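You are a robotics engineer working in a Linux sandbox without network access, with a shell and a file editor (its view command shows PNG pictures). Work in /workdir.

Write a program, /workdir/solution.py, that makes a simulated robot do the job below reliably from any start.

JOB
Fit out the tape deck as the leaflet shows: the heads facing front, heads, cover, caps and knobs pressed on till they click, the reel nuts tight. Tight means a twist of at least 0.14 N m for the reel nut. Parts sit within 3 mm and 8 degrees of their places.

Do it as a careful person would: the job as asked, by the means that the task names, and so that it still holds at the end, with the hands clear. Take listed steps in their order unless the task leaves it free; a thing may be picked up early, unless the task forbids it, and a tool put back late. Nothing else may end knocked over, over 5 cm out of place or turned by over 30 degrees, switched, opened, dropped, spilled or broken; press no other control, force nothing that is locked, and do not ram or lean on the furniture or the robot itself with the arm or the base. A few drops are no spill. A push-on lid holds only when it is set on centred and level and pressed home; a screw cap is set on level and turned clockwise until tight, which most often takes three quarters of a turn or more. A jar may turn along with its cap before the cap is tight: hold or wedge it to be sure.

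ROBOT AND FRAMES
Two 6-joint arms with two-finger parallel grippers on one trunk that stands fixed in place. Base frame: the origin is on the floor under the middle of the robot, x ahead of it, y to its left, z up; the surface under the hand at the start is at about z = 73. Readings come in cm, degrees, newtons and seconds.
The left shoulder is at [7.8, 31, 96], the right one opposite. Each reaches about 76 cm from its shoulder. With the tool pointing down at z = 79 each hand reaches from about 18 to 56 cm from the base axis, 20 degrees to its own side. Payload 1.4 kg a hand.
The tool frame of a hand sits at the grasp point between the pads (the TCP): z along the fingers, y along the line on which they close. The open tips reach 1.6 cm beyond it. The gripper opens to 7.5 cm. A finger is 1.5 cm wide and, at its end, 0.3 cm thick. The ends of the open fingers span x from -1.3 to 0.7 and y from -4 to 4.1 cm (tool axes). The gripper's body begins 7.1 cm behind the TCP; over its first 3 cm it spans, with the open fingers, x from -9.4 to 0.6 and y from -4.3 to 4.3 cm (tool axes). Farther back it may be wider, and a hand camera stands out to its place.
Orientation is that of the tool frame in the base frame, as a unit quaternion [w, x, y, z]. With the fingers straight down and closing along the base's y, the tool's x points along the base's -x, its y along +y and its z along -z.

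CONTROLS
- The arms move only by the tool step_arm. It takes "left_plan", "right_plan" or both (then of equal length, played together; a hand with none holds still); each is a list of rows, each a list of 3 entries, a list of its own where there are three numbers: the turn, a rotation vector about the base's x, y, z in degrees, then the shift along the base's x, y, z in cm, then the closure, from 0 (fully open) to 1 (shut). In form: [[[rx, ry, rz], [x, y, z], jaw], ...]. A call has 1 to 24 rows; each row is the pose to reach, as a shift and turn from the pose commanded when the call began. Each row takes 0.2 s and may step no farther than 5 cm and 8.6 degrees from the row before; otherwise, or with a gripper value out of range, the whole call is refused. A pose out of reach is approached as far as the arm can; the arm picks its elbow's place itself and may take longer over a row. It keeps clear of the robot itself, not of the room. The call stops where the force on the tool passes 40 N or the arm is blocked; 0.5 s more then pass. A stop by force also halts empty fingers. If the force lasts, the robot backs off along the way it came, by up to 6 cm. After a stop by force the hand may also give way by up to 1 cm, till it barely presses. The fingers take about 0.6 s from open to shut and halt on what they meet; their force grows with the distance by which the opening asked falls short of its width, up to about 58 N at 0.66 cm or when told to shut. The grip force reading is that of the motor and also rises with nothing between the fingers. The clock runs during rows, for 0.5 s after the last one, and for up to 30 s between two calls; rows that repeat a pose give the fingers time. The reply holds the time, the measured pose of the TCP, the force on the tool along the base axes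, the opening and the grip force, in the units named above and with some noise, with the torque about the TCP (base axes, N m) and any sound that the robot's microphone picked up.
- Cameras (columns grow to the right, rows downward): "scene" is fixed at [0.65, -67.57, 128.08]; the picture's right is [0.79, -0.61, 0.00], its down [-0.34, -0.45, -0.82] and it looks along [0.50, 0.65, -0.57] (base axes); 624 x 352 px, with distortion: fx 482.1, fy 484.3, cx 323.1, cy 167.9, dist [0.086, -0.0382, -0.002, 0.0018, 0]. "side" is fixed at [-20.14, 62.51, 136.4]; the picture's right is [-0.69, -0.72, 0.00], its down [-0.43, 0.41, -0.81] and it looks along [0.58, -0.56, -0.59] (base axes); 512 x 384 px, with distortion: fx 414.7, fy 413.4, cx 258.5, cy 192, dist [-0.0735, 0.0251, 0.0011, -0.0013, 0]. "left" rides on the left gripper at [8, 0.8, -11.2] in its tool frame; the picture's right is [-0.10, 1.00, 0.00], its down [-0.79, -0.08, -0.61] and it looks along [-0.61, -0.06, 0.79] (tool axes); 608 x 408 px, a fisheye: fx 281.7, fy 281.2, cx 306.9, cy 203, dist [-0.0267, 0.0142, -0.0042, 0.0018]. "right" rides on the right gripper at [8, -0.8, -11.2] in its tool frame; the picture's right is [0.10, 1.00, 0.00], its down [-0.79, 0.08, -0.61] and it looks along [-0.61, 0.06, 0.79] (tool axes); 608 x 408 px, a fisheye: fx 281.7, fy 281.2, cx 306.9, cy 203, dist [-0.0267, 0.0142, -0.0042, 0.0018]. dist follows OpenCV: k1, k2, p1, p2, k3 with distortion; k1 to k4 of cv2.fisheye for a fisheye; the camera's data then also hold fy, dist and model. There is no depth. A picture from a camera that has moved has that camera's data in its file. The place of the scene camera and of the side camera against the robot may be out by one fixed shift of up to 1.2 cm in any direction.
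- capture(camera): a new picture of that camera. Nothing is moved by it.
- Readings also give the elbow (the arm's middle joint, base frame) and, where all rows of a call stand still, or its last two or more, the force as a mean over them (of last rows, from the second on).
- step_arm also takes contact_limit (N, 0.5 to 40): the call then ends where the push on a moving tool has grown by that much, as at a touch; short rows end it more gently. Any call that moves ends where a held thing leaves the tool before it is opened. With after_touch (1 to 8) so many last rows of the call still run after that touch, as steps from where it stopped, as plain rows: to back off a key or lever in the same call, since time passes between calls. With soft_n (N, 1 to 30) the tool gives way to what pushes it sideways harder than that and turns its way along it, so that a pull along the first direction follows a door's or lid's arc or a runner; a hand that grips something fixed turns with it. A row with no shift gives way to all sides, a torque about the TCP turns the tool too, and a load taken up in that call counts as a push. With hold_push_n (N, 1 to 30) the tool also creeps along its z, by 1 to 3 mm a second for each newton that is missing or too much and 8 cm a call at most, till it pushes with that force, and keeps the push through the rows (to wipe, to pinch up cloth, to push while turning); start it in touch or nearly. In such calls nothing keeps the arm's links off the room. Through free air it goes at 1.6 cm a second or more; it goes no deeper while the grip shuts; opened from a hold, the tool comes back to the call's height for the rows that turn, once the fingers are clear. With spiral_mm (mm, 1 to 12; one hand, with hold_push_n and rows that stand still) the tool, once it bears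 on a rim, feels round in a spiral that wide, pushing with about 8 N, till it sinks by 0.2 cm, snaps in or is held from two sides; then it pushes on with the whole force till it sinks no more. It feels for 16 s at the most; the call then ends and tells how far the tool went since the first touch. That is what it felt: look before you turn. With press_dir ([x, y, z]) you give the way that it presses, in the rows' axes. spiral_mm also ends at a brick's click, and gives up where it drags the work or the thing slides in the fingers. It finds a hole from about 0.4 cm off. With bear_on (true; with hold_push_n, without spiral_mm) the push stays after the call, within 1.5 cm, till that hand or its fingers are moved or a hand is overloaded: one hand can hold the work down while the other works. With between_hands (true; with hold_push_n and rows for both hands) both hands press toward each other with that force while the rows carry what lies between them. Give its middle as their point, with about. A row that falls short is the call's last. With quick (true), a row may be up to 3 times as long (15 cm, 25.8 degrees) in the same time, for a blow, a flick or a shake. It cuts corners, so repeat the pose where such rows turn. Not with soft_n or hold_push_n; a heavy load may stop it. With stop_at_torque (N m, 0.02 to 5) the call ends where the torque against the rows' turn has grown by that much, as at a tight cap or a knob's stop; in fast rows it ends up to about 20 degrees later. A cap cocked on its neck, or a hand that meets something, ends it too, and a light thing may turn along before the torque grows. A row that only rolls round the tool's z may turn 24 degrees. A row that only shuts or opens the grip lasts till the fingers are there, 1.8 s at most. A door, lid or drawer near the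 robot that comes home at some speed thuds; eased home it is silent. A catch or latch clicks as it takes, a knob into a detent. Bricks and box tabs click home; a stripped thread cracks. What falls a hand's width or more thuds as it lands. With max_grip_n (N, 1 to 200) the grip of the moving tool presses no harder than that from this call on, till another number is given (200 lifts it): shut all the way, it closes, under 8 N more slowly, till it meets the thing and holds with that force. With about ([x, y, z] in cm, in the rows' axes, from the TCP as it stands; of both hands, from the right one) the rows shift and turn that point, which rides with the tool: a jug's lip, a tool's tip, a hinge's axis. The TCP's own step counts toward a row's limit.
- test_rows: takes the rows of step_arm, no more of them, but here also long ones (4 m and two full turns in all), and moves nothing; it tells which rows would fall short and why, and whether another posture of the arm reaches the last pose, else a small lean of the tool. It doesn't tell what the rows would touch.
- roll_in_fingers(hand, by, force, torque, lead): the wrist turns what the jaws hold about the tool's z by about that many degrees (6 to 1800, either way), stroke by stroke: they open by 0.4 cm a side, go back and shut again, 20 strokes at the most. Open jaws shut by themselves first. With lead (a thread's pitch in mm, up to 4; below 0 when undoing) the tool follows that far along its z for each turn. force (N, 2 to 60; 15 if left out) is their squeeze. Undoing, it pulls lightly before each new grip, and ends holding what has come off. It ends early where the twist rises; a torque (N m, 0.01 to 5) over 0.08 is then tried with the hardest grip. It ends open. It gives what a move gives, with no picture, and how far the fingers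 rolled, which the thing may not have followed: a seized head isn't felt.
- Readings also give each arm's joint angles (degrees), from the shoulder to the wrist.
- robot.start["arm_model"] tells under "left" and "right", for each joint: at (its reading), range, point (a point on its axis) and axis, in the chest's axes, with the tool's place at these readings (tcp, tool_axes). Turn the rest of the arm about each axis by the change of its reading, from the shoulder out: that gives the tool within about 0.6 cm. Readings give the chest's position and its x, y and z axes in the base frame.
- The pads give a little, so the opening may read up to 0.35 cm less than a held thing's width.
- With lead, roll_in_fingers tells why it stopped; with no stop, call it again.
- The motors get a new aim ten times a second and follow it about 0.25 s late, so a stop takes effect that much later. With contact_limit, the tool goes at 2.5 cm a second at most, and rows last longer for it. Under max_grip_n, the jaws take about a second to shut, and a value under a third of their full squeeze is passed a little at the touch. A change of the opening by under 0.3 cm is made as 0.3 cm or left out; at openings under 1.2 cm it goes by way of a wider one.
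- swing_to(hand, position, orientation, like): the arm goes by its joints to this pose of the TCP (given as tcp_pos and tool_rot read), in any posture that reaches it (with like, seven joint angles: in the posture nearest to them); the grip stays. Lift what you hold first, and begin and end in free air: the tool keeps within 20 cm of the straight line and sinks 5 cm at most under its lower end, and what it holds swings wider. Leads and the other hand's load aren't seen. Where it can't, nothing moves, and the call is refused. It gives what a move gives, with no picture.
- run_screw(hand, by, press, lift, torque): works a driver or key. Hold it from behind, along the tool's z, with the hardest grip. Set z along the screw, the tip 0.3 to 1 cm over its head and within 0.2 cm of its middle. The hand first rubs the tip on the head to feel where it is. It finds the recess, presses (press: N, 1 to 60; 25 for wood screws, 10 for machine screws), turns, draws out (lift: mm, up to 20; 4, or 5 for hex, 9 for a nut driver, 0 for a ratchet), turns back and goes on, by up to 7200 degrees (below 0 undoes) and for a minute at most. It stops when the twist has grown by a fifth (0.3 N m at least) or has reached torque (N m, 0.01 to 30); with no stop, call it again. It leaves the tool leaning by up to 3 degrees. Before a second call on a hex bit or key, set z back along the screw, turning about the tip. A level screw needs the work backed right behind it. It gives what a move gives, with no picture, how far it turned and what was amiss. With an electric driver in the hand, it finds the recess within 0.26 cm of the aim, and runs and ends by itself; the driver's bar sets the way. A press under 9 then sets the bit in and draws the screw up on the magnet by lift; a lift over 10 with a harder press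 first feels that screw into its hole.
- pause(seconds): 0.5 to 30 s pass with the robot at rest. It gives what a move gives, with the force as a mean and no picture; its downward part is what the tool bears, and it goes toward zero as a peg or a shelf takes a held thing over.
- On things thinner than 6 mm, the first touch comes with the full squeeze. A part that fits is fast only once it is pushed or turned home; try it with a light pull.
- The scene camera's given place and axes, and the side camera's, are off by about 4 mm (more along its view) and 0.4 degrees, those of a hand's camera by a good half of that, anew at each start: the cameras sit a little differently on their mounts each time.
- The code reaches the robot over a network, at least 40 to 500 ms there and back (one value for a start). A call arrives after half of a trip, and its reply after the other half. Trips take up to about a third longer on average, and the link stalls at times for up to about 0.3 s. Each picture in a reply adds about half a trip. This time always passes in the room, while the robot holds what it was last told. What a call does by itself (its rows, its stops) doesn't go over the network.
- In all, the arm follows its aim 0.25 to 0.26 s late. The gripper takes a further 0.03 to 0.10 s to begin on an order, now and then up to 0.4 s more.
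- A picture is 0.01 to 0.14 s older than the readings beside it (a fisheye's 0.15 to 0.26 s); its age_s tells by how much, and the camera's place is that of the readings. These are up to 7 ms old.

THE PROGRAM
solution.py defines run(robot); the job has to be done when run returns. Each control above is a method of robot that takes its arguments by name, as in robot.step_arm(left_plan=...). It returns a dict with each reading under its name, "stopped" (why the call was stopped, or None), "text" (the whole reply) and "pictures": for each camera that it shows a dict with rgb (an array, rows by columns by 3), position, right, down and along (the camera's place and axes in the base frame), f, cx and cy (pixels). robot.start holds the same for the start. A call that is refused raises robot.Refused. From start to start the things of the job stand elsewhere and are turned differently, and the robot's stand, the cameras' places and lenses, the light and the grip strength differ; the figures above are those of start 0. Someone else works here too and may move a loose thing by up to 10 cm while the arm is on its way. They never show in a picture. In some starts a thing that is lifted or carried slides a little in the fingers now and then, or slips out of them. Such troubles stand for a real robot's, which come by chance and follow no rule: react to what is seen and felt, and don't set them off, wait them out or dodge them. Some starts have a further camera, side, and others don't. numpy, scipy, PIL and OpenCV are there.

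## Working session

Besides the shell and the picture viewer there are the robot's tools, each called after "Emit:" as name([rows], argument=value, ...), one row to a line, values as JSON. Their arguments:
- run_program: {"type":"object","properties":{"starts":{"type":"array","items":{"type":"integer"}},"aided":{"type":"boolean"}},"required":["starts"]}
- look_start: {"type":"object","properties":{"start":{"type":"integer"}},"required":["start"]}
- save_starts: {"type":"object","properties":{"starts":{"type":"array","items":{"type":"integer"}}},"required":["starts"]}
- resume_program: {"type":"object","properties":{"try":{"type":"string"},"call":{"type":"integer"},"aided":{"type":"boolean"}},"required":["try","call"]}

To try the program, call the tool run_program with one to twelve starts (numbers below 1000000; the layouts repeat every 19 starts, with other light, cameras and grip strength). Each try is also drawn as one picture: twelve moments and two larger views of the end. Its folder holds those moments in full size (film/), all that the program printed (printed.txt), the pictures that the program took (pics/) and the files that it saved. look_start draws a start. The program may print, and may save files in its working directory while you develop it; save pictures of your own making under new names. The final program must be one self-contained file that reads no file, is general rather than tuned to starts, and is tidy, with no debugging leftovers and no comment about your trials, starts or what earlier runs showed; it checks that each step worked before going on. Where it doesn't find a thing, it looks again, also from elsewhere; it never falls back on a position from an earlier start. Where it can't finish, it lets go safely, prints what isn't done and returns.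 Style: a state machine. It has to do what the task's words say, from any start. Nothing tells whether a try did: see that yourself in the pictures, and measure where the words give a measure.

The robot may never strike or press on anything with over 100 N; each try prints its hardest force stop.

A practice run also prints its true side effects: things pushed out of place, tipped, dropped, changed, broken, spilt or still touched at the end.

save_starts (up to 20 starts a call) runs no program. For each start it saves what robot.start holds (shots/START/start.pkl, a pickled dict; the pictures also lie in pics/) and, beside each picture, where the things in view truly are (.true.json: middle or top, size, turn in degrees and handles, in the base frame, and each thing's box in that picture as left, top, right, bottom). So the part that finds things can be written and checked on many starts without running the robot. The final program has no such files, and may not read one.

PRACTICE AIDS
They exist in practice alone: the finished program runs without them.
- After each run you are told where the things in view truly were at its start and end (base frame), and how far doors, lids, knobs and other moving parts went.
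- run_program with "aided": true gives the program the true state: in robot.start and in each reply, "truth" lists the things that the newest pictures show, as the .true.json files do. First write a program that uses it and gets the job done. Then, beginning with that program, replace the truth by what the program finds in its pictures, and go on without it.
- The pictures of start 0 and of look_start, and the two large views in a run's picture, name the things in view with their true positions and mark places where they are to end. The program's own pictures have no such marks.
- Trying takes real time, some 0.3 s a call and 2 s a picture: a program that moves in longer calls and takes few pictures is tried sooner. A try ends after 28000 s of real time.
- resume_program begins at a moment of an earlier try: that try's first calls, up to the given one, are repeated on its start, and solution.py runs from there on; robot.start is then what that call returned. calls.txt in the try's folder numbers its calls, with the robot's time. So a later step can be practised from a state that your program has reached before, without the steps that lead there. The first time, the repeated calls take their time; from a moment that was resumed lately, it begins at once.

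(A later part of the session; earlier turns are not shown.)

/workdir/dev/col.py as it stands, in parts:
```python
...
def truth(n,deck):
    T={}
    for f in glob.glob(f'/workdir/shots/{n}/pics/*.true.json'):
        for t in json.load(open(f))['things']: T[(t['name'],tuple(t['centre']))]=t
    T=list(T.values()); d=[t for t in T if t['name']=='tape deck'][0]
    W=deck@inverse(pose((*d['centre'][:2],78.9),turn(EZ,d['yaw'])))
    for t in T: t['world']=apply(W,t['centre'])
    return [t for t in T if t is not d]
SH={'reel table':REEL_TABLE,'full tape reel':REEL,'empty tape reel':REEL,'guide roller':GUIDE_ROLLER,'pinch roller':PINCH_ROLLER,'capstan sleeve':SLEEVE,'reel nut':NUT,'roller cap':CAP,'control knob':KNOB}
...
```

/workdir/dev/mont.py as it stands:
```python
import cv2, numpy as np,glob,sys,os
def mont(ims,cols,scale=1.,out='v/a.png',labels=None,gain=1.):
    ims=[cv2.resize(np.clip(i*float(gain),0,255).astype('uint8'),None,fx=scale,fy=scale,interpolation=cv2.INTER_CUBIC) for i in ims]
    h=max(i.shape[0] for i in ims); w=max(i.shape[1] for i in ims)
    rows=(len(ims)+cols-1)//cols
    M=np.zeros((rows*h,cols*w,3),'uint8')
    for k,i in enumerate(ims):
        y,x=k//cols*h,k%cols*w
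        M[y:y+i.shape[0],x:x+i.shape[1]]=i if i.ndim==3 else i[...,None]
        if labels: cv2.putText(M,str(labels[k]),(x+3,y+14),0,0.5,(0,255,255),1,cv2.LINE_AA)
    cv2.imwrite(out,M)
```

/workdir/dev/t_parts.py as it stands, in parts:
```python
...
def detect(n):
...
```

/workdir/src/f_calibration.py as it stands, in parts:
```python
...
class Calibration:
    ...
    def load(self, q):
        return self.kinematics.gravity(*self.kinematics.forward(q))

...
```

```bash
cd /workdir; cat src/h_finding.py; cat dev/t_parts.py dev/t_find.py dev/lib.py dev/col.py
```

```text
# ---------------------------------------------------------------------------------------------- finding the parts

GOOD_SIGHT, FAIR_SIGHT = 1.0, 0.7
LEANING = unit(np.array([0.53, 0, -1]))  # what points down of a round part that stands on the mat's edge


def floor_heights(points, deck):
    on_deck = (abs(apply(inverse(deck.pose), points)[..., :2]) < DECK.high[:2]).all(-1)
    return np.where(on_deck, PLATE_Z, np.where((abs(points[..., :2]) < MAT_OUTER).all(-1), 0.0, TABLE_Z))


def balance(view, things):
    """Notes in a view what colour the mat has in it, as mat, table and deck show it."""
    points = grid(spread(-48, 48, 1.5), spread(-18, 21, 1.5), (0,)).reshape(-1, 3)
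    points[:, 2] = floor_heights(points, things[0])
    points = points[view.shows(points, things) & (np.linalg.norm(points - view.eye, axis=1) < 45)]
    view.white = np.zeros(3)
    if len(points):
        view.white = np.median(view.tints(points) - [FLOOR_TINTS[z] for z in points[:, 2]], axis=0)


def likeness(tints, colour):
    return np.exp(-0.5 * np.sum(((tints - colour[..., :3]) / colour[..., 3:]) ** 2, axis=-1))


def colour_support(kind, at, views, things):
    """How well the colours in the views are those of a part at this pose (0 to 1)."""
    total, count = 0.0, 3
    for view in views:
        spots = kind.spots[~kind.shape.hides(apply(inverse(at), view.eye), kind.spots[:, :3], -0.03)]
        points = apply(at, spots[:, :3])
        shown = view.shows(points, things)
        total, count = total + likeness(view.tints(points), spots[:, 3:])[shown].sum(), count + shown.sum()
    return total / count


def sight(kind, at, views, things):
    """How surely the views show a part at this pose, by its edges and its colours."""
    edges, colours = max(0.0, support(kind.shape, at, views, things)[0]), colour_support(kind, at, views, things)
    return edges + math.sqrt(edges * colours)


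def likely_places(kind, views, things, area):
    """The places in an area (ranges of x and y) that have most of a kind's colour, the best first."""
    step, size = 0.3, min(kind.shape.high[:2])
    points = grid(np.arange(*area[:2], step), np.arange(*area[2:], step), (0,))[:, :, 0]
    floor, places = floor_heights(points, things[0]), []
    for height in {0.75 * kind.shape.high[2], kind.stand_height + 0.75 * kind.shape.high[2]}:
        points[..., 2] = floor + height
        flat = points.reshape(-1, 3)
        weights = [view.shows(flat, things[:1]) / np.linalg.norm(flat - view.eye, axis=1) ** 2 for view in views]
        colour = sum(w * likeness(view.tints(flat), kind.spots[0, 3:]) for w, view in zip(weights, views)) / (sum(weights) + 2e-4)
        inner, outer = (cv2.GaussianBlur(colour.reshape(floor.shape), (0, 0), f * size / step) for f in (0.6, 1.6))
        blobs = cv2.GaussianBlur(inner - outer, (0, 0), max(0.1, 0.4 * (kind.shape.high[0] - size) / step))
        peaks = (blobs == cv2.dilate(blobs, np.ones((9, 9)))) & (blobs > 0.03)
        places += zip(blobs[peaks], points[peaks])
    return [place for _, place in sorted(places, key=lambda p: -p[0])]


def resting(shape, underside, place, floor, direction=0.0):
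    """The pose of a shape that lies on a floor with its middle over a place."""
    axes = turn(EZ, direction) @ (turn(EX, 180) if underside[2] == 1 else align(underside, -EZ))
    return pose((*(place - axes @ shape.centre)[:2], floor - (shape.skin @ axes[2]).min()), axes)


def likely_poses(kind, place, deck):
    """The poses in which a part may lie about a place, in groups, the likeliest group first."""
    def poses(underside, floor):
        directions = (0,) if kind.round and abs(underside[2]) == 1 else range(0, 360, 15)
        return [resting(kind.shape, underside, place, floor, d) for d in directions]

    floors = np.unique(floor_heights(place + circle(0.8, 0, 1)[:, :3], deck))
    if kind.stand:
        yield poses(-EZ, kind.stand_height + kind.shape.low[2])
    for underside in kind.undersides:
        group = [at for floor in floors for at in poses(underside, floor)]
        if kind.round and underside[2] == -1 and abs(max(abs(place[:2]) - MAT_OUTER)) < 2:
            group += poses(LEANING, TABLE_Z)[::6]
        yield group


def search(kind, poses, views, things, reach):
    """The best fit of a part's shape near any of some poses, as its sight and its pose."""
    shifts = grid(*[spread(-reach, reach, max(0.15, reach / 12))] * 2, (0,)).reshape(-1, 3)
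    rough = []
    for at in poses:
        scores = support(kind.shape, at, views, things, shifts, 1.0)
        at = pose(shifts[np.argmax(scores)]) @ at
        rough.append((scores.max() + 0.3 * colour_support(kind, at, views, things), at))
    fits = [refine(kind.shape, at, views, freedom_of([0.3 * EX, 0.3 * EY], [8 * EZ]), things)
            for _, at in sorted(rough, key=lambda r: -r[0])[:3]]
    return max(((sight(kind, at, views, things), at) for at in fits), key=lambda fit: fit[0])


def fit_at(kind, place, views, things):
    """The best fit of a part about a place, however it lies."""
    views = [view for view in views if view.shows(place[None], things[:1])[0] and np.linalg.norm(place - view.eye) < 48]
    best = 0.0, None
    for count, poses in enumerate(likely_poses(kind, place, things[0])):
        if not views or best[0] > GOOD_SIGHT + 0.15:
            break
        score, at = search(kind, poses, views, things, 0.6 + 0.4 * kind.shape.radius)
        best = max(best, (score - 0.04 * (count > 0), at), key=lambda fit: fit[0])
    if best[0] > 0.5:
        at = refine(kind.shape, best[1], views, freedom_of(np.diag([0.3, 0.3, 0.15]), np.diag([5, 5, 5])), things)
        best = max(best, (sight(kind, at, views, things) - 0.06, at), key=lambda fit: fit[0])
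    return best


def overlap(a, b):
    """How deep two things reach into each other."""
    if np.linalg.norm(a.centre - b.centre) > a.shape.radius + b.shape.radius:
        return 0.0
    return max(-p.shape.distances(apply(inverse(p.pose) @ q.pose, np.vstack([q.shape.skin, q.shape.centre]))).min() for p, q in ((a, b), (b, a)))


def find(kind, count, views, things, area):
    """Up to so many parts of a kind that the views show in an area, beside the things that are known."""
    found = []
    places = [p for p in likely_places(kind, views, things, area)
              if all(t.shape.distances(apply(inverse(t.pose), p[None])).min() > -0.2 for t in things)]
    for place in places[:2 * count + 4]:
        if any(np.linalg.norm((place - part.centre)[:2]) < min(kind.shape.high[:2]) for _, part in found):
            continue
        score, at = fit_at(kind, place, views, things)
        part = Thing(kind.name, kind.shape, at, kind)
        if score > FAIR_SIGHT and all(overlap(part, t) < 0.3 for t in things):
            found.append((score, part))
            part.score = score
        if sum(score > GOOD_SIGHT for score, _ in found) >= count:
            break
    chosen = []
    for _, part in sorted(found, key=lambda f: -f[0]):
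        if len(chosen) < count and all(overlap(part, other) < 0.3 for other in chosen):
            chosen.append(part)
    return chosen


def stand_under(part):
    """The holder or stand on which a part is, if it is on one."""
    kind = part.kind
    if kind.stand and part.pose[2, 2] > 0.95 and abs(part.pose[2, 3] - kind.stand_height) < 0.35:
        at = pose((*part.pose[:2, 3], 0), turn(EZ, heading(part.pose[:3, 0])))
        return Thing('stand', kind.stand, at, HOLDERS if kind.stand is HOLDER else None)
    return None
from col import *
from z1 import crop
NM={'reel table':'reel table','full tape reel':'reel','empty tape reel':'reel','guide roller':'guide roller','pinch roller':'pinch roller','capstan sleeve':'capstan sleeve','reel nut':'reel nut','roller cap':'cap','control knob':'knob'}
def detect(n):
    st,S,views=cached(n); things=[Thing('deck',DECK,S['deck'])]; t0=time.time()
    for v in views: balance(v,things)
    for kind in KINDS:
        for p in find(kind,kind.count-sum(t.kind is kind for t in things),views,things,(-50,52,-19.5,22)):
            things.append(p)
            if stand_under(p): things.append(stand_under(p))
    T=truth(n,S['deck']); txt=''
    for t in T:
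        d=min([np.linalg.norm(p.centre-t['world']) for p in things if p.name==NM[t['name']]]+[99])
        if d>.3: txt+=' !!%s %s tilt %s off %.1f'%(t['name'],t['world'].round(1),t.get('tilt'),d)
    for kind in KINDS:
        P=[t for t in things if t.kind is kind]
        txt+=' | '+kind.name[:6]+('!!MISSING' if len(P)<kind.count else '')
        for p in P:
            if hasattr(p,'score'): txt+=' %.2f'%p.score+('' if p.pose[2,2]>.99 else '(T%.0f)'%angle_between(p.pose[:3,2],EZ))
    print(n,'%.0fs'%(time.time()-t0),txt,flush=True)
    pickle.dump([(t.name,t.kind.name if t.kind else None,t.pose) for t in things],open(f'dev/found{n}.pkl','wb'))
    return things,views
if __name__=='__main__':
    for n in map(int,sys.argv[1:]): detect(n)
import sys; sys.path.insert(0,'/workdir/dev')
from lib import *; load(globals())
from mont import mont
np.set_printoptions(suppress=True,precision=2,linewidth=200)
def toolp(o,side):
    q=o[side+'_tool_rot']; return pose(o[side+'_tcp_pos'],Rotation.from_quat(q[1:]+q[:1]).as_matrix())
def campose(p): return pose(p['position'],square_axes([p['right'],p['down'],p['along']]))
reels=[Thing("r",REEL,pose((x,8,3.2))) for x in (-35.5,35.5)]
def survey(d,verbose=False,k0=0):
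    st,log=pickle.load(open(d,'rb')); out=[]; cal={}; t0=time.time(); seqs={}; deck=None; txt=''; dd=np.diag([.2,.2,.01])**2
    for side in ('left','right'):
        seq=[(st,st['pictures'][side])]+[(o,c['pictures'][side]) for s,o,c in log if s==side]; seq[0],seq[k0]=seq[k0],seq[0]; seqs[side]=seq
        K=Kinematics(st['arm_model'][side],pose(st['chest position'],square_axes(st['chest axes'])))
        o,p=seq[0]; rd=toolp(o,side); m=inverse(rd)@campose(p); v=View(p,rd@m,rd,hand_at(7.5))
        m2,sh=fit_mount(v,m,7.5); c=cal[side]=Calibration(K,m2); v.camera=rd@m2
        f=find_deck(v,c.doubt(rd)); txt+=' | '
        if f is None:
            seq[0],seq[1]=seq[1],seq[0]; o,p=seq[0]; rd=toolp(o,side); v=View(p,rd@m2,rd,hand_at(7.5)); f=find_deck(v,c.doubt(rd))
        if f is None: continue
        v.camera=f.camera; v.tool=f.camera@inverse(m2)
        if deck is None:
            M=find_mat(v,f.deck); deck=Thing('deck',DECK,inverse(M)@f.deck); txt+=' mat %s %.0f'%(M[:2,3].round(0),heading(M[:3,0]))
        stand=deck.pose@inverse(f.deck); c.restart(stand); c.learn(rd,stand@f.camera,np.kron(np.eye(2),stand[:3,:3])@f.information@np.kron(np.eye(2),stand[:3,:3].T))
        for o,p in seq:
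            rd=toolp(o,side); t=c.tool(rd); v=View(p,t@c.mount,t,hand_at(7.5)); f=locate_surely(v,c.doubt(rd),[deck]+reels,deck.pose,dd)
            txt+=' %d+%d'%(100*f.on_mat[0]/max(1,f.on_mat[1]),100*f.on_deck[0]/max(1,f.on_deck[1]))
            if f.sound(): deck.pose,dd=f.deck,f.deck_doubt+np.diag([.02,.02,.0005])**2; c.learn(rd,f.camera,f.information); v.camera=f.camera; v.tool=f.camera@inverse(c.mount); v.side=side; out.append(v)
            else: txt+='!!'
    if verbose: print(d[9:-8],deck.pose[:2,3],'%.2f'%heading(deck.pose[:3,0]),txt,'%.1fs'%(time.time()-t0))
    return st,log,out,deck,cal
if __name__=='__main__':
    for d in sorted(glob.glob('runs/00[67]_*/log.pkl')): survey(d,True)
def cached(n):
    S=pickle.load(open('/workdir/dev/surveys.pkl','rb'))[n]
    st,log=pickle.load(open(glob.glob(f'/workdir/runs/00[67]_start{n}/log.pkl')[0],'rb')); out=[]
    for side in ('left','right'):
        seq=[(st,st['pictures'][side])]+[(o,c['pictures'][side]) for s,o,c in log if s==side]
        for s,cam,tool in S['views']:
            if s!=side: continue
            o,p=min(seq,key=lambda x:np.linalg.norm(difference(S['base'][side]@toolp(x[0],side),tool)*LEVERS))
            v=View(p,cam,tool,hand_at(7.5)); v.side=side; v.placed=True; out.append(v)
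    return st,S,out
import sys,glob,pickle,os,time,json
def load(ns,upto=None):
    for f in sorted(glob.glob('/workdir/src/[a-z]_*.py')):
        if upto and os.path.basename(f)[0]>upto: break
        exec(compile(open(f).read(),f,'exec'),ns)
import threading,traceback
def watchdog(seconds):
    main=threading.main_thread().ident
    def bark():
        time.sleep(seconds)
        print('WATCHDOG'); traceback.print_stack(sys._current_frames().get(main),file=sys.stdout); sys.stdout.flush(); os._exit(3)
    threading.Thread(target=bark,daemon=True).start()
class Recorder:
    """logs all calls to calls.pkl"""
    def __init__(s,robot):
        s._r=robot; s.start=robot.start; s.Refused=robot.Refused; s._f=open('calls.pkl','wb'); pickle.dump(('start',{},s._pack(robot.start)),s._f); s.n=0
    def _pack(s,o):
        import cv2
        if 'pictures' not in o: return o
        return {**o,'pictures':{k:{**p,'rgb':cv2.imencode('.png',p['rgb'])[1]} for k,p in o['pictures'].items()}}
    def __getattr__(s,name):
        def call(**kw):
            s.n+=1
            o=getattr(s._r,name)(**kw); pickle.dump((name,kw,s._pack(o)),s._f); s._f.flush(); return o
        return call
def calls(run):
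    import cv2
    out=[]
    with open(f'/workdir/runs/{run}/calls.pkl','rb') as f:
        while True:
            try: out.append(pickle.load(f))
            except (EOFError,pickle.UnpicklingError): return out
def unpack(o):
    import cv2
    if 'pictures' not in o: return o
    return {**o,'pictures':{k:{**p,'rgb':cv2.imdecode(p['rgb'],1)} for k,p in o['pictures'].items()}}
from t_find import *
def truth(n,deck):
    T={}
    for f in glob.glob(f'/workdir/shots/{n}/pics/*.true.json'):
        for t in json.load(open(f))['things']: T[(t['name'],tuple(t['centre']))]=t
    T=list(T.values()); d=[t for t in T if t['name']=='tape deck'][0]
    W=deck@inverse(pose((*d['centre'][:2],78.9),turn(EZ,d['yaw'])))
    for t in T: t['world']=apply(W,t['centre'])
    return [t for t in T if t is not d]
SH={'reel table':REEL_TABLE,'full tape reel':REEL,'empty tape reel':REEL,'guide roller':GUIDE_ROLLER,'pinch roller':PINCH_ROLLER,'capstan sleeve':SLEEVE,'reel nut':NUT,'roller cap':CAP,'control knob':KNOB}
if __name__=='__main__':
    data={}
    for n in range(19):
        st,S,views=cached(n); deck=Thing('deck',DECK,S['deck']); T=truth(n,S['deck'])
        things=[deck]+reels
        G=grid(spread(-41,41,1),spread(-14,14,1),(0,)).reshape(-1,3)
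        TB=grid(spread(-49,49,1),(-18,-17,17,18,19),(-.9,)).reshape(-1,3); PL=apply(deck.pose,grid(spread(-16,16,1),spread(-2,12,1),(0,)).reshape(-1,3))
        for v in views:
            ok=v.shows(G,things)
            if ok.sum()<60: continue
            lg=lambda P:np.log(sample(v.colour,v.pixels(P))+10)
            ref=np.median(lg(G[ok]),0); data.setdefault('matraw',[]).append(ref)
            for nm,P in (('table',TB),('plate',PL)):
                ok=v.shows(P,things)
                if ok.sum()>30: data.setdefault(nm,[]).append(np.median(lg(P[ok]),0)-ref)
            extra=[dict(name='head%d'%k,world=np.array([x,-10.7,2.2])) for k,x in enumerate((-22.2,-28,-33.8))]+[dict(name='cover',world=np.array([40.2,-7.4,2.8]))]
            for t in T+extra:
                r=SH[t['name']].high[0] if t['name'] in SH else .9
                P=t['world']+circle(r*.6,.3,.3)[:,:3]; ok=v.shows(P,[deck])
                if ok.mean()>.8 and np.linalg.norm(t['world']-v.eye)<40: data.setdefault(t['name'],[]).append(np.median(lg(P[ok]),0)-ref)
    M=np.array([[1/3,1/3,1/3],[.5,0,-.5],[-.25,.5,-.25]])
    for k,d in data.items():
        d=np.array(d)@M.T; print('%16s'%k,len(d),*[np.percentile(d[:,j],[5,25,50,75,95]) for j in range(3)])
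```

```bash
cd /workdir; cat dev/xp.py solution.py
```

```text
# helpers for experiments
import sys; sys.path.insert(0,'/workdir/dev')
import lib; lib.load(globals(),'g')
import json,time,builtins
np.set_printoptions(suppress=True,precision=2,linewidth=200)
LOG=open('log.txt','w',buffering=1)
def say(*a): print(*a,file=LOG)
def truth(start):
    out={}
    for cam in ('scene','side','left','right'):
        try: j=json.load(open(f'/workdir/shots/{start}/pics/000_{cam}.true.json'))
        except FileNotFoundError: continue
        for t in (j if isinstance(j,list) else j['things']): out[(t['name'],tuple(t.get('middle') or t.get('top')))]=t
    return list(out.values())
def track(thing,views,bench,reach=1.5):
    others=[t for t in bench.things if t is not thing]
    shifts=grid(spread(-reach,reach,.1),spread(-reach,reach,.1),(0,)).reshape(-1,3)
    s=support(thing.shape,thing.pose,views,others,shifts,1.0)
    at=refine(thing.shape,pose(shifts[np.argmax(s)])@thing.pose,views,freedom_of([EX*.3,EY*.3]),others)
    say('track',thing.name,at[:3,3],at[:3,3]-thing.pose[:3,3],support(thing.shape,at,views,others)); thing.pose=at
def in_hand(thing,grip,view):
    v=view.in_hand()
    shifts=grid(spread(-.4,.4,.08),(0,),spread(-.4,.4,.08)).reshape(-1,3)
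    s=support(thing.shape,grip,[v],(),shifts,.7)
    at=refine(thing.shape,pose(shifts[np.argmax(s)])@grip,[v],freedom_of([EX*.2,EZ*.2,EY*.05],[EY*3,EX*1]))
    d=difference(at,grip); say('in hand',d[:3],np.degrees(d[3:]),support(thing.shape,at,[v])); return at
def look(a):
    v=a.look(); say('look',a.robot.n,v.placed,v.fix.on_mat,v.fix.on_deck); return v
def report(a,tag):
    o=a.reply; say(tag,a.robot.n,'t',o['time'],'tip',apply(a.tool,TIP),'F',o[a.side+'_ft_force'],'w',a.opening,o[a.side+'_grip_force'],o['stopped'])
def begin(robot,sides):
    bench=Bench(); arms={s:Arm(robot,s,bench) for s in ('left','right')}
    for s in sides:
        a=arms[s]; sg=1 if s=='left' else -1
        a.move(pose((34,sg*14,103),hand_axes(-sg*15,5)))
        say('bearings',s,a.find_bearings(),bench.deck.pose[:3,3],heading(bench.deck.pose[:3,0])); 
        if len(bench.parts)==0: bench.parts=[Thing('reel',REEL,pose((x,8,3.2))) for x in (-35.5,35.5)]
        look(a); park(a)
    return bench,arms
def park(a):
    sg=1 if a.side=='left' else -1
    t=a.tool; a.move(moved(t,(0,0,max(0,17-t[2,3]))),a.calibration.base()@pose((27,sg*38,97),hand_axes(0,0)))
def radial(a,p):
    d=p-apply(a.calibration.base(),a.calibration.kinematics.points[0]); return heading(d),np.linalg.norm(d[:2])
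def travel(a,t,z=14):
    s=a.tool; a.move(moved(s,(0,0,max(0,z-apply(s,TIP)[2]))),moved(t,(0,0,max(0,z-apply(t,TIP)[2]))),t)
def pick(a,thing,tilt,width,h=None,direction=None,force=25):
    bench=a.bench
    h=0.4+0.6*math.sin(math.radians(tilt)) if h is None else h
    R=hand_axes(radial(a,thing.pose[:3,3])[0] if direction is None else direction,tilt)
    g=lambda up:tip_at(thing.pose[:3,3]+(h+up)*EZ,R)
    a.closure=1-min(7.5,width+1.6)/7.5
    travel(a,g(5)); v=look(a); track(thing,[v],bench); a.move(g(2.5)); v2=look(a); track(thing,[v,v2],bench,.3)
    a.move(g(1.2)); report(a,'near'); a.move(g(0),pace=.3); report(a,'down'); say('want',apply(g(0),TIP))
    a.settle(g(0),.15,2); report(a,'settled')
    a.open_to(0,max_grip_n=force); report(a,'shut'); grip=inverse(a.tool)@thing.pose; grip[1,3]=0
    a.move(moved(a.tool,(0,0,3)),pace=.5); report(a,'lift'); return grip
def hover(a,thing,grip,seat,up,round_=True):
    def tool(up):
        t=pose(up*EZ)@seat@inverse(grip)
        if round_: t=moved(t,spin=EZ*math.radians(radial(a,seat[:3,3])[0]-heading(-t[:3,0])),about=seat[:3,3])
        return t
    travel(a,tool(up+1)); v=look(a); grip=in_hand(thing,grip,v); a.move(tool(up)); report(a,'hover')
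    a.settle(tool(up),.1,3,grip[:3,3]); v=look(a); grip=in_hand(thing,grip,v)
    at=a.tool@grip; say('part over seat',at[:3,3]-seat[:3,3],'lean',at[:3,2]); return grip
def insert(a,grip,seat,push=15,spiral=4):
    o=a.play([np.zeros(6)]*2,hold_push_n=push,spiral_mm=spiral,press_dir=a.direction(-EZ)); say(o['text']); report(a,'pushed')
    at=a.tool@grip; say('part over seat',at[:3,3]-seat[:3,3],'lean',at[:3,2])
def release(a,thing,seat,width):
    a.open_to(width+1.0); report(a,'open'); a.move(moved(a.tool,(0,0,4)),pace=.5); v=look(a)
    others=[t for t in a.bench.things if t is not thing]
    at=refine(thing.shape,seat,[v],freedom_of([EZ*.5,EX*.03,EY*.03]),others,(5,3,1.5)); say('seen',at[:3,3]-seat[:3,3],support(thing.shape,at,[v],others)); thing.pose=at
def brief(o): return {k:v for k,v in o.items() if 'heard' in k or 'went' in k or 'stopped' in k or 'reach' in k or 'roll' in k or 'twist' in k}
def lower(a,grip,seat,top,press=None):
    """contact-limited descent, spiral only if it stays on the post"""
    at=a.tool@grip; goal=moved(a.tool,seat[:3,3]-at[:3,3]); goal[2,3]-=.5
    a.move(goal,pace=.25,contact_limit=6); report(a,'lowered'); at=a.tool@grip; say(brief(a.reply),'part over seat',at[:3,3]-seat[:3,3])
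    if at[2,3]-seat[2,3]>top-.3:
        o=a.play([np.zeros(6)]*2,hold_push_n=press or 10,spiral_mm=5,press_dir=a.direction(-EZ)); report(a,'spiral'); at=a.tool@grip; say(brief(o),'part over seat',at[:3,3]-seat[:3,3])
    elif press:
        a.move(moved(a.tool,(0,0,-2.5)),pace=.15,contact_limit=press); report(a,'pressed'); at=a.tool@grip; say(brief(a.reply),'part over seat',at[:3,3]-seat[:3,3])
def level_axes(direction,down,side):
    z=turn(EZ,direction)@turn(EY,down)@EX; x=turn(EZ,direction)@EY*(1 if side=='right' else -1); return np.c_[x,np.cross(z,x),z]
def do_reel(a,b,bench,reel,k):
    sg=1 if a.side=='right' else -1
    def at(centre,direction,down,back=0,up=0): 
        return pose(centre+EZ*(.6+up)-(5.4+back)*(turn(EZ,direction)@EX),level_axes(direction,down,a.side))
    c=reel.pose[:3,3]; others=[t for t in bench.things if t is not reel]
    a.closure=1-3.0/7.5
    s=a.tool; a.move(moved(s,(0,0,max(0,18-s[2,3]))),at(c,90,25,4,12),at(c,90,6,4,8)); report(a,'high'); say(a.reply[a.side+'_joint angles']); v=look(a); track(reel,[v],bench,.5); c=reel.pose[:3,3]
    a.move(at(c,90,6,4,.6),pace=.5,contact_limit=10); report(a,'low'); v=look(a)
    seen=refine(REEL,reel.pose,[v],freedom_of([EX*.2,EY*.2,EZ*.3]),others); say('reel seen',seen[:3,3]-c,support(REEL,seen,[v],others))
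    a.settle(at(c,90,6,3,.3),.1,2); a.move(at(c,90,6,0,.3),pace=.3,contact_limit=8); report(a,'in'); say('want',apply(at(c,90,6,0,.3),TIP))
    t0=a.tool; a.open_to(0,max_grip_n=12); report(a,'shut')
    a.move(at(c,90,0,0,1.6),pace=.3,max_grip_n=200); report(a,'lifted'); a.move(at(c,90,0,0,9)); report(a,'up'); bench.parts.remove(reel)
    grip=inverse(pose((*t0[:2,3],c[2]+.6),level_axes(heading(t0[:3,2]),0,a.side)))@reel.pose
    S=bench.deck.pose@pose((*SPINDLES[k],1.9)); d=90+sg*72
    def over(up): 
        R=level_axes(d,0,a.side); return pose(S[:3,3]+up*EZ-R@grip[:3,3],R)
    mid=moved(over(7),(sg*6,-3,0))
    a.move(mid,over(4.3)); report(a,'over'); say(a.reply[a.side+'_joint angles'],brief(a.reply)); v=look(a); a.settle(over(3.8),.1,2,grip[:3,3]); v=look(a)
    own=a.tool@grip; say('own estimate',own[:3,3]-S[:3,3],own[:3,2])
    g2=refine(REEL,grip,[v.in_hand()],freedom_of([EX*.3,EZ*.3,EY*.05],[EX*2,EZ*2])); e=a.tool@g2; say('own picture',e[:3,3]-S[:3,3],e[:3,2],support(REEL,g2,[v.in_hand()]))
    b.closure=0; b.move(tip_at(S[:3,3]+(-sg*8,-9,14),hand_axes(90-sg*35,10))); w=look(b)
    seen=refine(REEL,own,[w],freedom_of([EX*.4,EY*.4,EZ*.3],[EX*2,EY*2]),[Thing('h',hand_at(1.2),a.tool)],(8,5,3,1.5,1.5)); say('observer',seen[:3,3]-S[:3,3],seen[:3,2],support(REEL,seen,[w]))
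    grip=inverse(a.tool)@seen; a.settle(over(3.5),.1,2,grip[:3,3]); say('now',(a.tool@grip)[:3,3]-S[:3,3])
    lower(a,grip,pose(.3*EZ)@S,2.5); look(b)
    a.open_to(2.0); report(a,'open'); t=a.tool; a.move(moved(t,-4*t[:3,2]),pace=.3); report(a,'back'); a.move(moved(a.tool,(0,0,10)))
    w=look(b); seen=refine(REEL,S,[w],freedom_of([EX*.03,EY*.03,EZ*.5],[EX*2,EY*2]),[],(5,3,1.5)); say('reel ends',seen[:3,3]-S[:3,3],seen[:3,2],support(REEL,seen,[w])); reel.pose=seen; bench.parts.append(reel); park(b)
def nut_height(a,nut,S):
    v=look(a); at=refine(NUT,nut.pose,[v],freedom_of([EZ*.5,EX*.03,EY*.03],[EX*2,EY*2]),[],(5,3,1.5)); say('nut seen',at[:3,3]-S[:3,3],at[:3,2],support(NUT,at,[v])); nut.pose=at
def torque(a): return a.reply[a.side+'_wrist_torque']
def travel(a,t,z=14):
    s=a.tool; w=[moved(s,(0,0,max(0,z-apply(s,TIP)[2]))),moved(t,(0,0,max(0,z-apply(t,TIP)[2]))),t]
    say('room',a.calibration.joints(np.array(w))[1]); 
    if not a.swing(*w): say('TRAVEL FAILED',brief(a.reply))
def look(a,held=()):
    v=a.look(held); say('look',a.robot.n,v.placed,v.fix.on_mat,v.fix.on_deck); return v
def in_hand(thing,grip,view):
    v=view.in_hand(); down=-view.tool[2,:3]*(1,0,1)
    shifts=(grid(spread(-.16,.16,.08),(0,),spread(-.16,.16,.08)).reshape(-1,3)[None]+np.outer(spread(0,.8,.1),down)[:,None]).reshape(-1,3)
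    s=support(thing.shape,grip,[v],(),shifts,.7)-.05*np.linalg.norm(shifts,axis=1)
    at=refine(thing.shape,pose(shifts[np.argmax(s)])@grip,[v],freedom_of([EX*.1,EZ*.1,EY*.05],[EY*3,EX*1]))
    d=difference(at,grip); say('in hand',d[:3],np.degrees(d[3:]),support(thing.shape,at,[v])); return at
def hover(a,thing,grip,seat,up,round_=True):
    def tool(up):
        t=pose(up*EZ)@seat@inverse(grip)
        if round_: t=moved(t,spin=EZ*math.radians(radial(a,seat[:3,3])[0]-heading(-t[:3,0])),about=seat[:3,3])
        return t
    held=lambda:[Thing('h',thing.shape,a.tool@grip)]
    travel(a,tool(up+.6)); v=look(a,held()); grip=in_hand(thing,grip,v); a.move(tool(up)); report(a,'hover')
    v=look(a,held()); grip=in_hand(thing,grip,v); a.settle(tool(up),.1,2,grip[:3,3])
    at=a.tool@grip; say('part over seat',at[:3,3]-seat[:3,3],'lean',at[:3,2]); return grip
def rel(a,grip,S,tag,pt=(0,0,0)):
    at=inverse(S)@a.tool@grip; o=a.reply
    say(tag,a.robot.n,'t',o['time'],'at',apply(at,pt),'rot',np.degrees(rotation_vector(at[:3,:3])),'F',np.array(o[a.side+'_ft_force'])@a.calibration.base()[:3,:3].T@S[:3,:3],o.get('heard'),(o['stopped'] or '')[:60]); return apply(at,pt)
def lower(a,grip,seat,top,press=None):
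    at=a.tool@grip; goal=moved(a.tool,seat[:3,3]-at[:3,3]); goal[2,3]=a.tool[2,3]-(at[2,3]-seat[2,3])+max(top-.8,-.2)
    a.move(goal,pace=.15); p=rel(a,grip,seat,'lowered')
    if p[2]>top-.35:
        o=a.play([np.zeros(6)]*2,hold_push_n=press or 10,spiral_mm=5,press_dir=a.direction(-EZ)); p=rel(a,grip,seat,'spiral'); say(brief(o))
    else:
        a.move(moved(goal,(0,0,-max(top-.8,-.2)-(.8 if press else .1))),pace=.15,steady=True); rel(a,grip,seat,'down')
def do_reel(a,b,bench,reel,k):
    sg=1 if a.side=='right' else -1; d=90+sg*(50 if sg>0 else 40)
    def at(centre,direction,down,back=0,up=0): 
        return pose(centre+EZ*(.6+up)-(5.6+back)*(turn(EZ,direction)@EX),level_axes(direction,down,a.side))
    c=reel.pose[:3,3]; others=[t for t in bench.things if t is not reel]
    a.closure=1-3.2/7.5
    travel(a,at(c,d,25,3.5,6),16); report(a,'high'); say(a.reply[a.side+'_joint angles']); v=look(a); track(reel,[v],bench,.5); c=reel.pose[:3,3]
    a.move(at(c,d,12,3.3,.9),pace=.5); report(a,'low'); say(brief(a.reply),a.reply[a.side+'_joint angles']); v=look(a)
    seen=refine(REEL,reel.pose,[v],freedom_of([EX*.2,EY*.2,EZ*.3]),others); say('reel seen',seen[:3,3]-c,support(REEL,seen,[v],others))
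    a.move(at(c,d,12,0,.4),pace=.3); report(a,'in'); say('want',apply(at(c,d,12,0,.4),TIP)); look(a)
    t0=a.tool; a.open_to(0,max_grip_n=8); report(a,'shut'); look(a)
    a.move(at(c,d,4,0,1.6),pace=.3,max_grip_n=200); report(a,'lifted'); say(brief(a.reply)); a.move(at(c,d,8,0,9)); report(a,'up'); bench.parts.remove(reel)
    grip=inverse(pose((*t0[:2,3],c[2]+.6),level_axes(heading(t0[:3,2]),0,a.side)))@reel.pose
    S=bench.deck.pose@pose((*SPINDLES[k],1.9)); d=90+sg*(80 if sg>0 else 70); S=S@pose(axes=turn(EZ,heading((level_axes(d,0,a.side)@grip[:3,:3])[:,0])))
    def over(up): 
        R=level_axes(d,2.5,a.side); return pose(S[:3,3]+up*EZ-R@grip[:3,3],R)
    held=lambda:[Thing('h',REEL,a.tool@grip)]
    travel(a,over(4.3),14); report(a,'over'); say(a.reply[a.side+'_joint angles'],brief(a.reply)); v=look(a,held()); a.settle(over(3.8),.1,2,grip[:3,3]); v=look(a,held())
    own=a.tool@grip; say('own estimate',own[:3,3]-S[:3,3],own[:3,2])
    g2=refine(REEL,grip,[v.in_hand()],freedom_of([EX*.3,EZ*.3,EY*.05],[EX*2,EZ*2]),(),(6,3,1.5,1.5)); e=a.tool@g2; say('own picture',e[:3,3]-S[:3,3],e[:3,2],support(REEL,g2,[v.in_hand()]))
    b.closure=0; travel(b,tip_at(S[:3,3]+(-sg*9,-6,13),hand_axes(90+sg*-35,5)),20); w=look(b,held()+[Thing('h',hand_at(1.2,True),a.tool)])
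    seen=refine(REEL,own,[w],freedom_of([EX*.4,EY*.4,EZ*.3],[EX*2,EY*2]),[Thing('h',hand_at(1.2,True),a.tool)],(8,5,3,1.5,1.5)); say('observer',seen[:3,3]-S[:3,3],seen[:3,2],support(REEL,seen,[w]))
    grip=inverse(a.tool)@seen; a.settle(over(3.5),.1,2,grip[:3,3]); rel(a,grip,S,'now')
    lower(a,grip,pose(.5*EZ)@S,2.3); look(b,held()); look(a,held())
    a.open_to(2.2); report(a,'open'); t=a.tool; a.move(moved(t,-3.5*t[:3,2]),pace=.3); report(a,'back'); a.move(moved(a.tool,(0,0,10))); say(brief(a.reply))
    w=look(b,[Thing('h',REEL,S)]); seen=refine(REEL,S,[w],freedom_of([EX*.03,EY*.03,EZ*.5],[EX*2,EY*2]),[],(5,3,1.5)); say('reel ends',seen[:3,3]-S[:3,3],seen[:3,2],support(REEL,seen,[w])); reel.pose=seen; bench.parts.append(reel); park(b)
def park(a):
    sg=1 if a.side=='left' else -1
    t=a.tool; a.swing(moved(t,(0,0,max(0,17-t[2,3]))),a.calibration.base()@pose((27,sg*38,97),hand_axes(0,0)))
import sys,os; sys.path.insert(0,'/workdir/dev')
from xp import *
def simple(a,name,shape,xy,seat,top,w,tilt,h=None,press=None,keep=False):
    bench=a.bench; say('=====',name); th=Thing(name,shape,pose(xy)); bench.parts.append(th)
    grip=pick(a,th,tilt,w,h=h); S=bench.deck.pose@pose(seat); bench.parts.remove(th)
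    grip=hover(a,th,grip,S,top-seat[2]+.7); lower(a,grip,S,top-seat[2],press)
    if keep: th.pose=a.tool@grip; return th,S,grip
    release(a,th,S,w); bench.parts.append(th)
BLADE=np.array([0,0,-.65])
def blade_at(S,grip,off,lean=(0,0)):
    return S@pose(off,rotation(np.radians([*lean,0])))@pose(-BLADE)@inverse(grip)
def corner(a,grip,S,err,lean=(10,-5),slide=.45,press=.45):
    # lean about x by +10 lowers the -y edge; about y by -5 lowers the -x edge
    w=-np.array([1,1,0.]); e=np.r_[err,0]; up=.09
    a.move(blade_at(S,grip,e-w*(.15,.1,0)+EZ*(.4+up),lean)); a.settle(blade_at(S,grip,e-w*(.15,.1,0)+EZ*(.4+up),lean),.08,1,apply(grip,BLADE)); rel(a,grip,S,' start',BLADE)
    a.move(blade_at(S,grip,e-w*(.15,.1,0)+EZ*(up-press*.7),lean),blade_at(S,grip,e+w*slide+EZ*(up-press),lean),pace=.05); rel(a,grip,S,' slid',BLADE)
    a.move(blade_at(S,grip,e+w*slide*.7+EZ*(-press-.1)),blade_at(S,grip,e+EZ*(-press-.2)),pace=.2,steady=True); p=rel(a,grip,S,' straight',BLADE)
    return p[2]<-.22
def run(robot):
    lib.watchdog(1700); robot=lib.Recorder(robot); n=int(os.getcwd().split('start')[-1])//19
    bench,arms=begin(robot,['right','left'] if n!=4 else ['left']); L,R=arms['left'],arms['right']; rng=np.random.default_rng(0)
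    if n==0:
        simple(R,'table',REEL_TABLE,(28.5,1.5,0),(*SPINDLES[1],.3),4.7,5.4,25,1.0); do_reel(R,L,bench,bench.parts[1],1)
        a=R; nut,S,grip=simple(a,'nut',NUT,(22.8,2.5,0),(*SPINDLES[1],3.1),4.7,2.9,35,1.1,keep=True)
        a.open_to(4.2); nut_height(a,nut,S); d0=radial(a,S[:3,3])[0]
        for k in range(9):
            at=lambda d:tip_at(np.r_[S[:2,3],nut.pose[2,3]+1.0],hand_axes(d0+d,35))
            a.move(*[at(d) for d in np.linspace(0 if k==0 else -35,35,10)[1:]]); a.settle(at(35),.15,1); a.open_to(0,max_grip_n=15); say('before',torque(a)); t=a.tool
            a.move(*[moved(t,(0,0,-.001*d),-EZ*d*DEGREE,S[:3,3]) for d in np.arange(7,71,7)],stop_at_torque=.2); report(a,'turned'); say(np.degrees(difference(a.tool,t)[3:]),torque(a),brief(a.reply))
            a.open_to(4.2); nut_height(a,nut,S)
        a.move(moved(a.tool,(0,0,5)))
    if n==1:
        simple(L,'table',REEL_TABLE,(-23.5,10,0),(*SPINDLES[0],.3),4.7,5.4,15,1.0); do_reel(L,R,bench,bench.parts[0],0)
        a=L; nut,S,grip=simple(a,'nut',NUT,(-22.8,2.5,0),(*SPINDLES[0],3.1),4.7,2.9,0,.9,keep=True)
        a.open_to(4.2); nut_height(a,nut,S)
        for k in range(5):
            a.note(robot.roll_in_fingers(hand='left',by=180,force=15,torque=.2,lead=1.0)); report(a,'rolled'); say([l for l in a.reply['text'].split('\n') if not l.startswith(('left_','right_','chest'))],torque(a)); a.closure=1-a.opening/7.5; nut_height(a,nut,S)
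        a.move(moved(a.tool,(0,0,5)))
    if n==4:
        a=L
        say('===== head'); th=Thing('head',HEAD,pose((-33.8,-10.7,1.0))); bench.parts.append(th)
        grip=pick(a,th,20,1.6,h=.5,direction=90,force=200); S=bench.deck.pose@pose((*SLOTS[2],.8)); bench.parts.remove(th)
        grip=hover(a,th,grip,S,1.2,False)
        for k in range(22):
            e=np.r_[rng.uniform(-.05,.05,2),0]
            a.move(blade_at(S,grip,e+EZ*.35)); rel(a,grip,S,' top',BLADE)
            t=a.tool; a.move(moved(t,(0,0,-.9)),pace=.07); p=rel(a,grip,S,'PECK',BLADE)
            if a.reply.get('heard'): break
            a.move(t,steady=True)
        grip=in_hand(th,grip,look(a))
        for k in range(8):
            ok=corner(a,grip,S,rng.uniform(-.08,.08,2)); say('CORNER',ok)
            if k==7 or a.reply.get('heard'): break
            a.move(blade_at(S,grip,EZ*.6),steady=True); grip=in_hand(th,grip,look(a))
        for z in (.3,.6,.9,1.2,1.5,1.8):
            a.move(blade_at(S,grip,-EZ*(.65+z)),steady=True); rel(a,grip,S,'press %.1f'%z,BLADE)
            if a.reply.get('heard') or a.reply['stopped']: break
        a.move(blade_at(S,grip,-EZ*.65),steady=True); rel(a,grip,S,'relaxed',BLADE); release(a,th,S,1.7)
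    if n==3:
        a=L; say('===== head'); th=Thing('head',HEAD,pose((-22.2,-10.7,1.0))); bench.parts.append(th)
        grip=pick(a,th,20,1.6,h=.5,direction=90,force=200); S=bench.deck.pose@pose((*SLOTS[0],.8)); bench.parts.remove(th)
        grip=hover(a,th,grip,S,1.2,False); a.move(blade_at(S,grip,EZ*.3,(6,-4))); rel(a,grip,S,'lean',BLADE)
        o=a.play([np.zeros(6)]*2,hold_push_n=12,spiral_mm=3,press_dir=a.direction(-EZ)); rel(a,grip,S,'spiral',BLADE); say(brief(o)); in_hand(th,grip,look(a))
        t=a.tool; p=apply(t@grip,BLADE); a.move(moved(t,spin=np.radians([-6,4,0]),about=p),pace=.3); rel(a,grip,S,'straight',BLADE)
        o=a.play([np.zeros(6)]*10,hold_push_n=25,press_dir=a.direction(-EZ)); rel(a,grip,S,'held',BLADE); say(brief(o)); release(a,th,S,1.7); park(a)
        a=R
        say('===== cover'); th=Thing('cover',COVER,pose((40.2,-7.5,0),turn(EZ,90))); bench.parts.append(th)
        def take(flip,tilt):
            a.closure=.2; g=lambda up:tip_at(apply(th.pose,(0,0,1.6+up)),hand_axes(heading(th.pose[:3,0])+flip,tilt))
            travel(a,g(5),9); v=look(a); track(th,[v],bench,.6); th.pose=refine(COVER,th.pose,[v],freedom_of([EX*.2,EY*.2],[EZ*3])); a.move(g(2)); a.move(g(0),pace=.3); report(a,'down'); a.open_to(0,max_grip_n=40); report(a,'shut'); grip=inverse(a.tool)@th.pose; a.move(moved(a.tool,(0,0,3))); return grip
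        grip=take(0,0); P=pose((33,-8,0.05),turn(EZ,-10)); travel(a,pose(2*EZ)@P@inverse(grip),8); a.move(P@inverse(grip),pace=.3); a.open_to(5); th.pose=pose((33,-8,0),turn(EZ,-10)); a.move(moved(a.tool,(0,0,5)))
        grip=take(180,0); bench.parts.remove(th)
        S=bench.deck.pose@pose((0,-5.2,0)); grip=hover(a,th,grip,S,2.6,False)
        for k in range(10):
            e=np.r_[rng.uniform(-.05,.05,2),0]
            a.move(S@pose(e+EZ*2.2)@inverse(grip)); rel(a,grip,S,' top')
            t=a.tool; a.move(moved(t,(0,0,-1.1)),pace=.07); p=rel(a,grip,S,'PECK')
            if a.reply.get('heard'): break
            a.move(t,steady=True)
        lower(a,grip,S,1.8,25); a.play([np.zeros(6)]*8,hold_push_n=25,press_dir=a.direction(-EZ)); rel(a,grip,S,'held'); release(a,th,S,3.6); park(a)
```

View /workdir/start0/pics/000_scene.png

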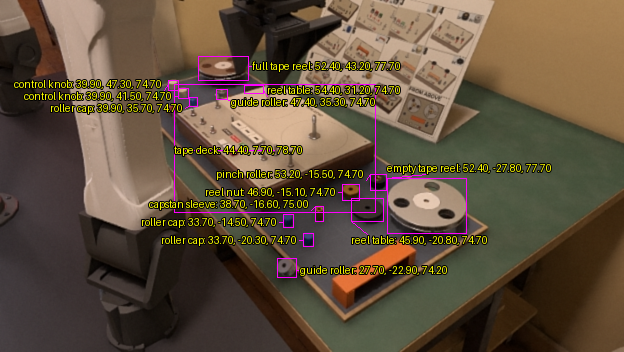

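```bash
cd /workdir; cat dev/z1.py dev/mont.py; cat > dev/prof.py <<'E'
from t_parts import *
import cProfile,pstats
pr=cProfile.Profile(); pr.enable(); detect(int(sys.argv[1])); pr.disable()
pstats.Stats(pr).sort_stats('cumtime').print_stats(22)
E
timeout 300 python dev/prof.py 2 | cut -c1-400 | grep -v '^$'
```

```text
from t_find import *
def crop(v,c,h,n=260):
    z=unit(c-v.eye); x=unit(np.cross(z,EZ)); y=np.cross(z,x); g=np.linspace(-h,h,n)
    P=c+g[None,:,None]*x+g[:,None,None]*y
    return np.ascontiguousarray(sample(v.colour,v.pixels(P))[...,::-1])
if __name__=='__main__':
    ims=[]
    for n in (0,2,7,9,11,12,13,14,16,17,18):
        st,S,views=cached(n); v=min([v for v in views if v.side=='left'],key=lambda v:np.linalg.norm(v.eye-(-31,-22,14)))
        ims.append(crop(v,np.array([-28,-10.7,1]),10,440)[110:330])
    mont(ims,4,1,'v/a.png',gain=1.3)
import cv2, numpy as np,glob,sys,os
def mont(ims,cols,scale=1.,out='v/a.png',labels=None,gain=1.):
    ims=[cv2.resize(np.clip(i*float(gain),0,255).astype('uint8'),None,fx=scale,fy=scale,interpolation=cv2.INTER_CUBIC) for i in ims]
    h=max(i.shape[0] for i in ims); w=max(i.shape[1] for i in ims)
    rows=(len(ims)+cols-1)//cols
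    M=np.zeros((rows*h,cols*w,3),'uint8')
    for k,i in enumerate(ims):
        y,x=k//cols*h,k%cols*w
        M[y:y+i.shape[0],x:x+i.shape[1]]=i if i.ndim==3 else i[...,None]
        if labels: cv2.putText(M,str(labels[k]),(x+3,y+14),0,0.5,(0,255,255),1,cv2.LINE_AA)
    cv2.imwrite(out,M)
2 175s  !!guide roller [-25.9 -17.   -0.1] tilt 0 off 49.7 | reel 1.63 1.47 | cover 1.40 | reel t 1.56 1.45 | reel n 1.50 1.32 | cap 1.36 1.33 1.07 | pinch  1.56 | knob 1.36 1.19 1.17 | play h 0.89 | record 0.90 | erase !!MISSING | capsta 1.23 | guide  1.46 0.80(T89) | holder 0.77
         75728887 function calls (75725619 primitive calls) in 175.321 seconds
   Ordered by: cumulative time
   List reduced from 465 to 22 due to restriction <22>
   ncalls  tottime  percall  cumtime  percall filename:lineno(function)
        1    0.002    0.002  175.321  175.321 /workdir/dev/t_parts.py:4(detect)
       13    0.004    0.000  174.691   13.438 /workdir/src/h_finding.py:119(find)
       53    0.011    0.000  134.684    2.541 /workdir/src/h_finding.py:97(fit_at)
    28966    9.323    0.000  131.276    0.005 /workdir/src/d_pictures.py:54(shows)
      158    0.097    0.001  131.117    0.830 /workdir/src/h_finding.py:84(search)
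    16216    0.344    0.000   68.835    0.004 /workdir/src/d_pictures.py:131(seen_edges)
     3976    0.149    0.000   65.612    0.017 /workdir/src/d_pictures.py:136(support)
    58191   29.104    0.001   43.199    0.001 /workdir/src/b_shapes.py:58(hides)
     3976    0.392    0.000   41.543    0.010 /workdir/src/h_finding.py:28(colour_support)
       13    0.139    0.011   39.585    3.045 /workdir/src/h_finding.py:45(likely_places)
      455    0.610    0.001   26.160    0.057 /workdir/src/d_pictures.py:147(refine)
    10272    4.623    0.000   14.008    0.001 /workdir/src/d_pictures.py:118(support)
   129098   12.758    0.000   12.758    0.000 {method 'reduceat' of 'numpy.ufunc' objects}
   662996    3.848    0.000   11.863    0.000 /workdir/src/a_geometry.py:19(unit)
      455    0.005    0.000   11.202    0.025 /workdir/src/h_finding.py:39(sight)
    16216    1.136    0.000   10.579    0.001 /workdir/src/b_shapes.py:85(outline)
37294/34048    0.028    0.000   10.514    0.000 {built-in method builtins.max}
      580    0.001    0.000   10.485    0.018 /workdir/src/h_finding.py:94(<genexpr>)
```

```bash
cd /workdir; cat > dev/l2.py <<'E'
from col import *
S=pickle.load(open('dev/surveys.pkl','rb'))
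ab={'reel table':'T','full tape reel':'F','empty tape reel':'E','guide roller':'G','pinch roller':'P','capstan sleeve':'S','reel nut':'N','roller cap':'C','control knob':'K'}
for n in range(19):
    T=truth(n,S[n]['deck'])
    print(n,' '.join('%s(%.0f,%.0f%s)'%(ab[t['name']],*t['world'][:2],',t' if t.get('tilt',0)>5 else '') for t in sorted(T,key=lambda t:t['world'][0]) if 'tape' not in t['name']), '| near reel',['%s%.1f'%(ab[t['name']],d) for t in T if 'tape' not in t['name'] for d in [np.hypot(abs(t['world'][0])-35.5,t['world'][1]-8)-6.3-SH[t['name']].high[0]] if d<1])
E
python dev/l2.py
```

```text
0 K(-39,-4) K(-34,-4) C(-28,-4) G(-27,3) T(-23,10) N(-23,3) C(22,-11) N(23,3) P(23,9) S(24,-6) C(28,-11) T(29,2) G(31,-17,t) | near reel ['T0.5']
1 K(-40,-4) G(-38,-18) K(-32,-6) C(-27,-6) T(-27,10) N(-23,3) C(22,-11) S(23,-15) N(23,2) P(23,-4) C(28,-11) T(31,-5) G(46,-12) | near reel ['T0.1']
2 K(-40,-4) K(-34,-4) C(-29,-6) G(-26,-17) T(-24,10) N(-24,3) C(21,-10) G(22,-5) N(23,2) T(27,13) C(28,-11) S(30,0) P(33,-8) | near reel ['T0.8']
3 G(-44,-6) K(-40,-4) K(-34,-4) C(-28,-4) T(-23,10) N(-23,3) G(9,-16,t) C(22,-11) N(23,2) T(24,10) S(28,-2) C(28,-11) P(33,-6) | near reel []
4 K(-40,-4) K(-34,-4) C(-29,-6) T(-26,12) N(-23,1) G(-22,-4) C(22,-11) G(22,-5) N(23,2) T(24,10) P(27,-16,t) C(29,-9) S(31,-0) | near reel []
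5 K(-40,-4) K(-34,-4) C(-28,-4) T(-23,10) N(-23,3) G(-16,-17) C(21,-12) G(21,-17) N(23,2) T(26,10) C(28,-11) S(32,1) P(35,-16,t) | near reel ['T0.8', 'S0.9']
6 K(-41,-3) K(-33,-3) G(-28,2) C(-27,-3) T(-23,10) N(-23,3) C(22,-11) N(23,2) P(24,-2) T(26,10) C(28,-9) G(28,-18) S(35,-11) | near reel ['T0.3']
7 K(-41,-6) G(-37,-18,t) K(-34,-5) C(-29,-7) T(-27,9) N(-23,2) G(22,-5) C(22,-11) N(23,2) T(26,12) C(28,-11) P(34,-12) S(36,-8) | near reel ['T-0.2', 'T1.0']
8 G(-42,1) K(-40,-4) K(-34,-4) C(-28,-4) N(-21,2) T(-21,12) G(21,-6) C(22,-11) N(23,3) T(24,10) C(27,-12) S(29,4) P(35,-0) | near reel ['P0.3', 'S0.3']
9 K(-40,-4) G(-35,-17,t) K(-34,-4) C(-28,-6) T(-23,10) N(-23,3) G(-3,-17) C(22,-11) N(23,2) T(25,10) C(28,-11) P(28,-0) S(33,-15) | near reel []
10 K(-41,-6) G(-36,-0) K(-36,-6) C(-28,-4) T(-23,10) N(-23,3) C(22,-11) N(24,2) S(27,-2) T(27,12) C(30,-10) P(35,-10) G(46,-2) | near reel ['T0.7', 'G0.9']
11 K(-39,-4) K(-34,-4) G(-34,0) C(-28,-4) T(-23,10) N(-22,1) G(15,-16,t) C(22,-11) T(24,10) N(25,1) C(29,-10) P(31,0) S(32,-14) | near reel ['G0.6']
12 G(-46,-11) K(-41,-5) K(-34,-4) C(-28,-4) N(-23,3) T(-19,12) C(22,-11) N(23,2) T(27,11) P(27,-3) C(29,-12) S(37,-13) G(46,-0) | near reel ['T0.3']
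13 G(-46,-15) K(-40,-4) K(-34,-4) C(-28,-4) T(-26,9) N(-21,2) G(10,-17,t) C(22,-11) N(23,2) S(25,-15) T(27,-5) C(29,-11) P(44,4,t) | near reel ['T0.8']
14 G(-42,-17) K(-40,-4) K(-32,-4) C(-26,-5) T(-23,10) N(-23,3) G(9,-18) C(22,-11) N(23,3) T(24,10) P(26,-8) C(27,-13) S(27,1) | near reel []
15 K(-40,-5) K(-34,-5) G(-34,-18) C(-28,-5) T(-24,10) N(-23,2) G(21,-17) C(22,-11) N(23,2) T(24,9) C(28,-11) P(33,-8) S(35,-1) | near reel []
16 K(-40,-4) G(-35,-18) K(-33,-3) C(-26,-3) T(-23,10) N(-23,3) C(22,-11) N(23,2) S(23,-5) T(25,12) C(30,-10) P(31,-16,t) G(45,-15) | near reel []
17 G(-40,-16,t) K(-40,-4) K(-34,-4) C(-28,-4) T(-26,11) N(-23,3) C(22,-11) T(24,10) S(24,-15) N(25,1) C(28,-11) G(31,-18) P(34,-10) | near reel []
18 G(-40,-17,t) K(-40,-4) K(-34,-4) C(-28,-4) T(-23,10) N(-23,4) C(22,-11) N(24,3) T(26,10) C(28,-11) G(43,-18) P(44,8,t) S(44,3) | near reel ['P0.7']
```

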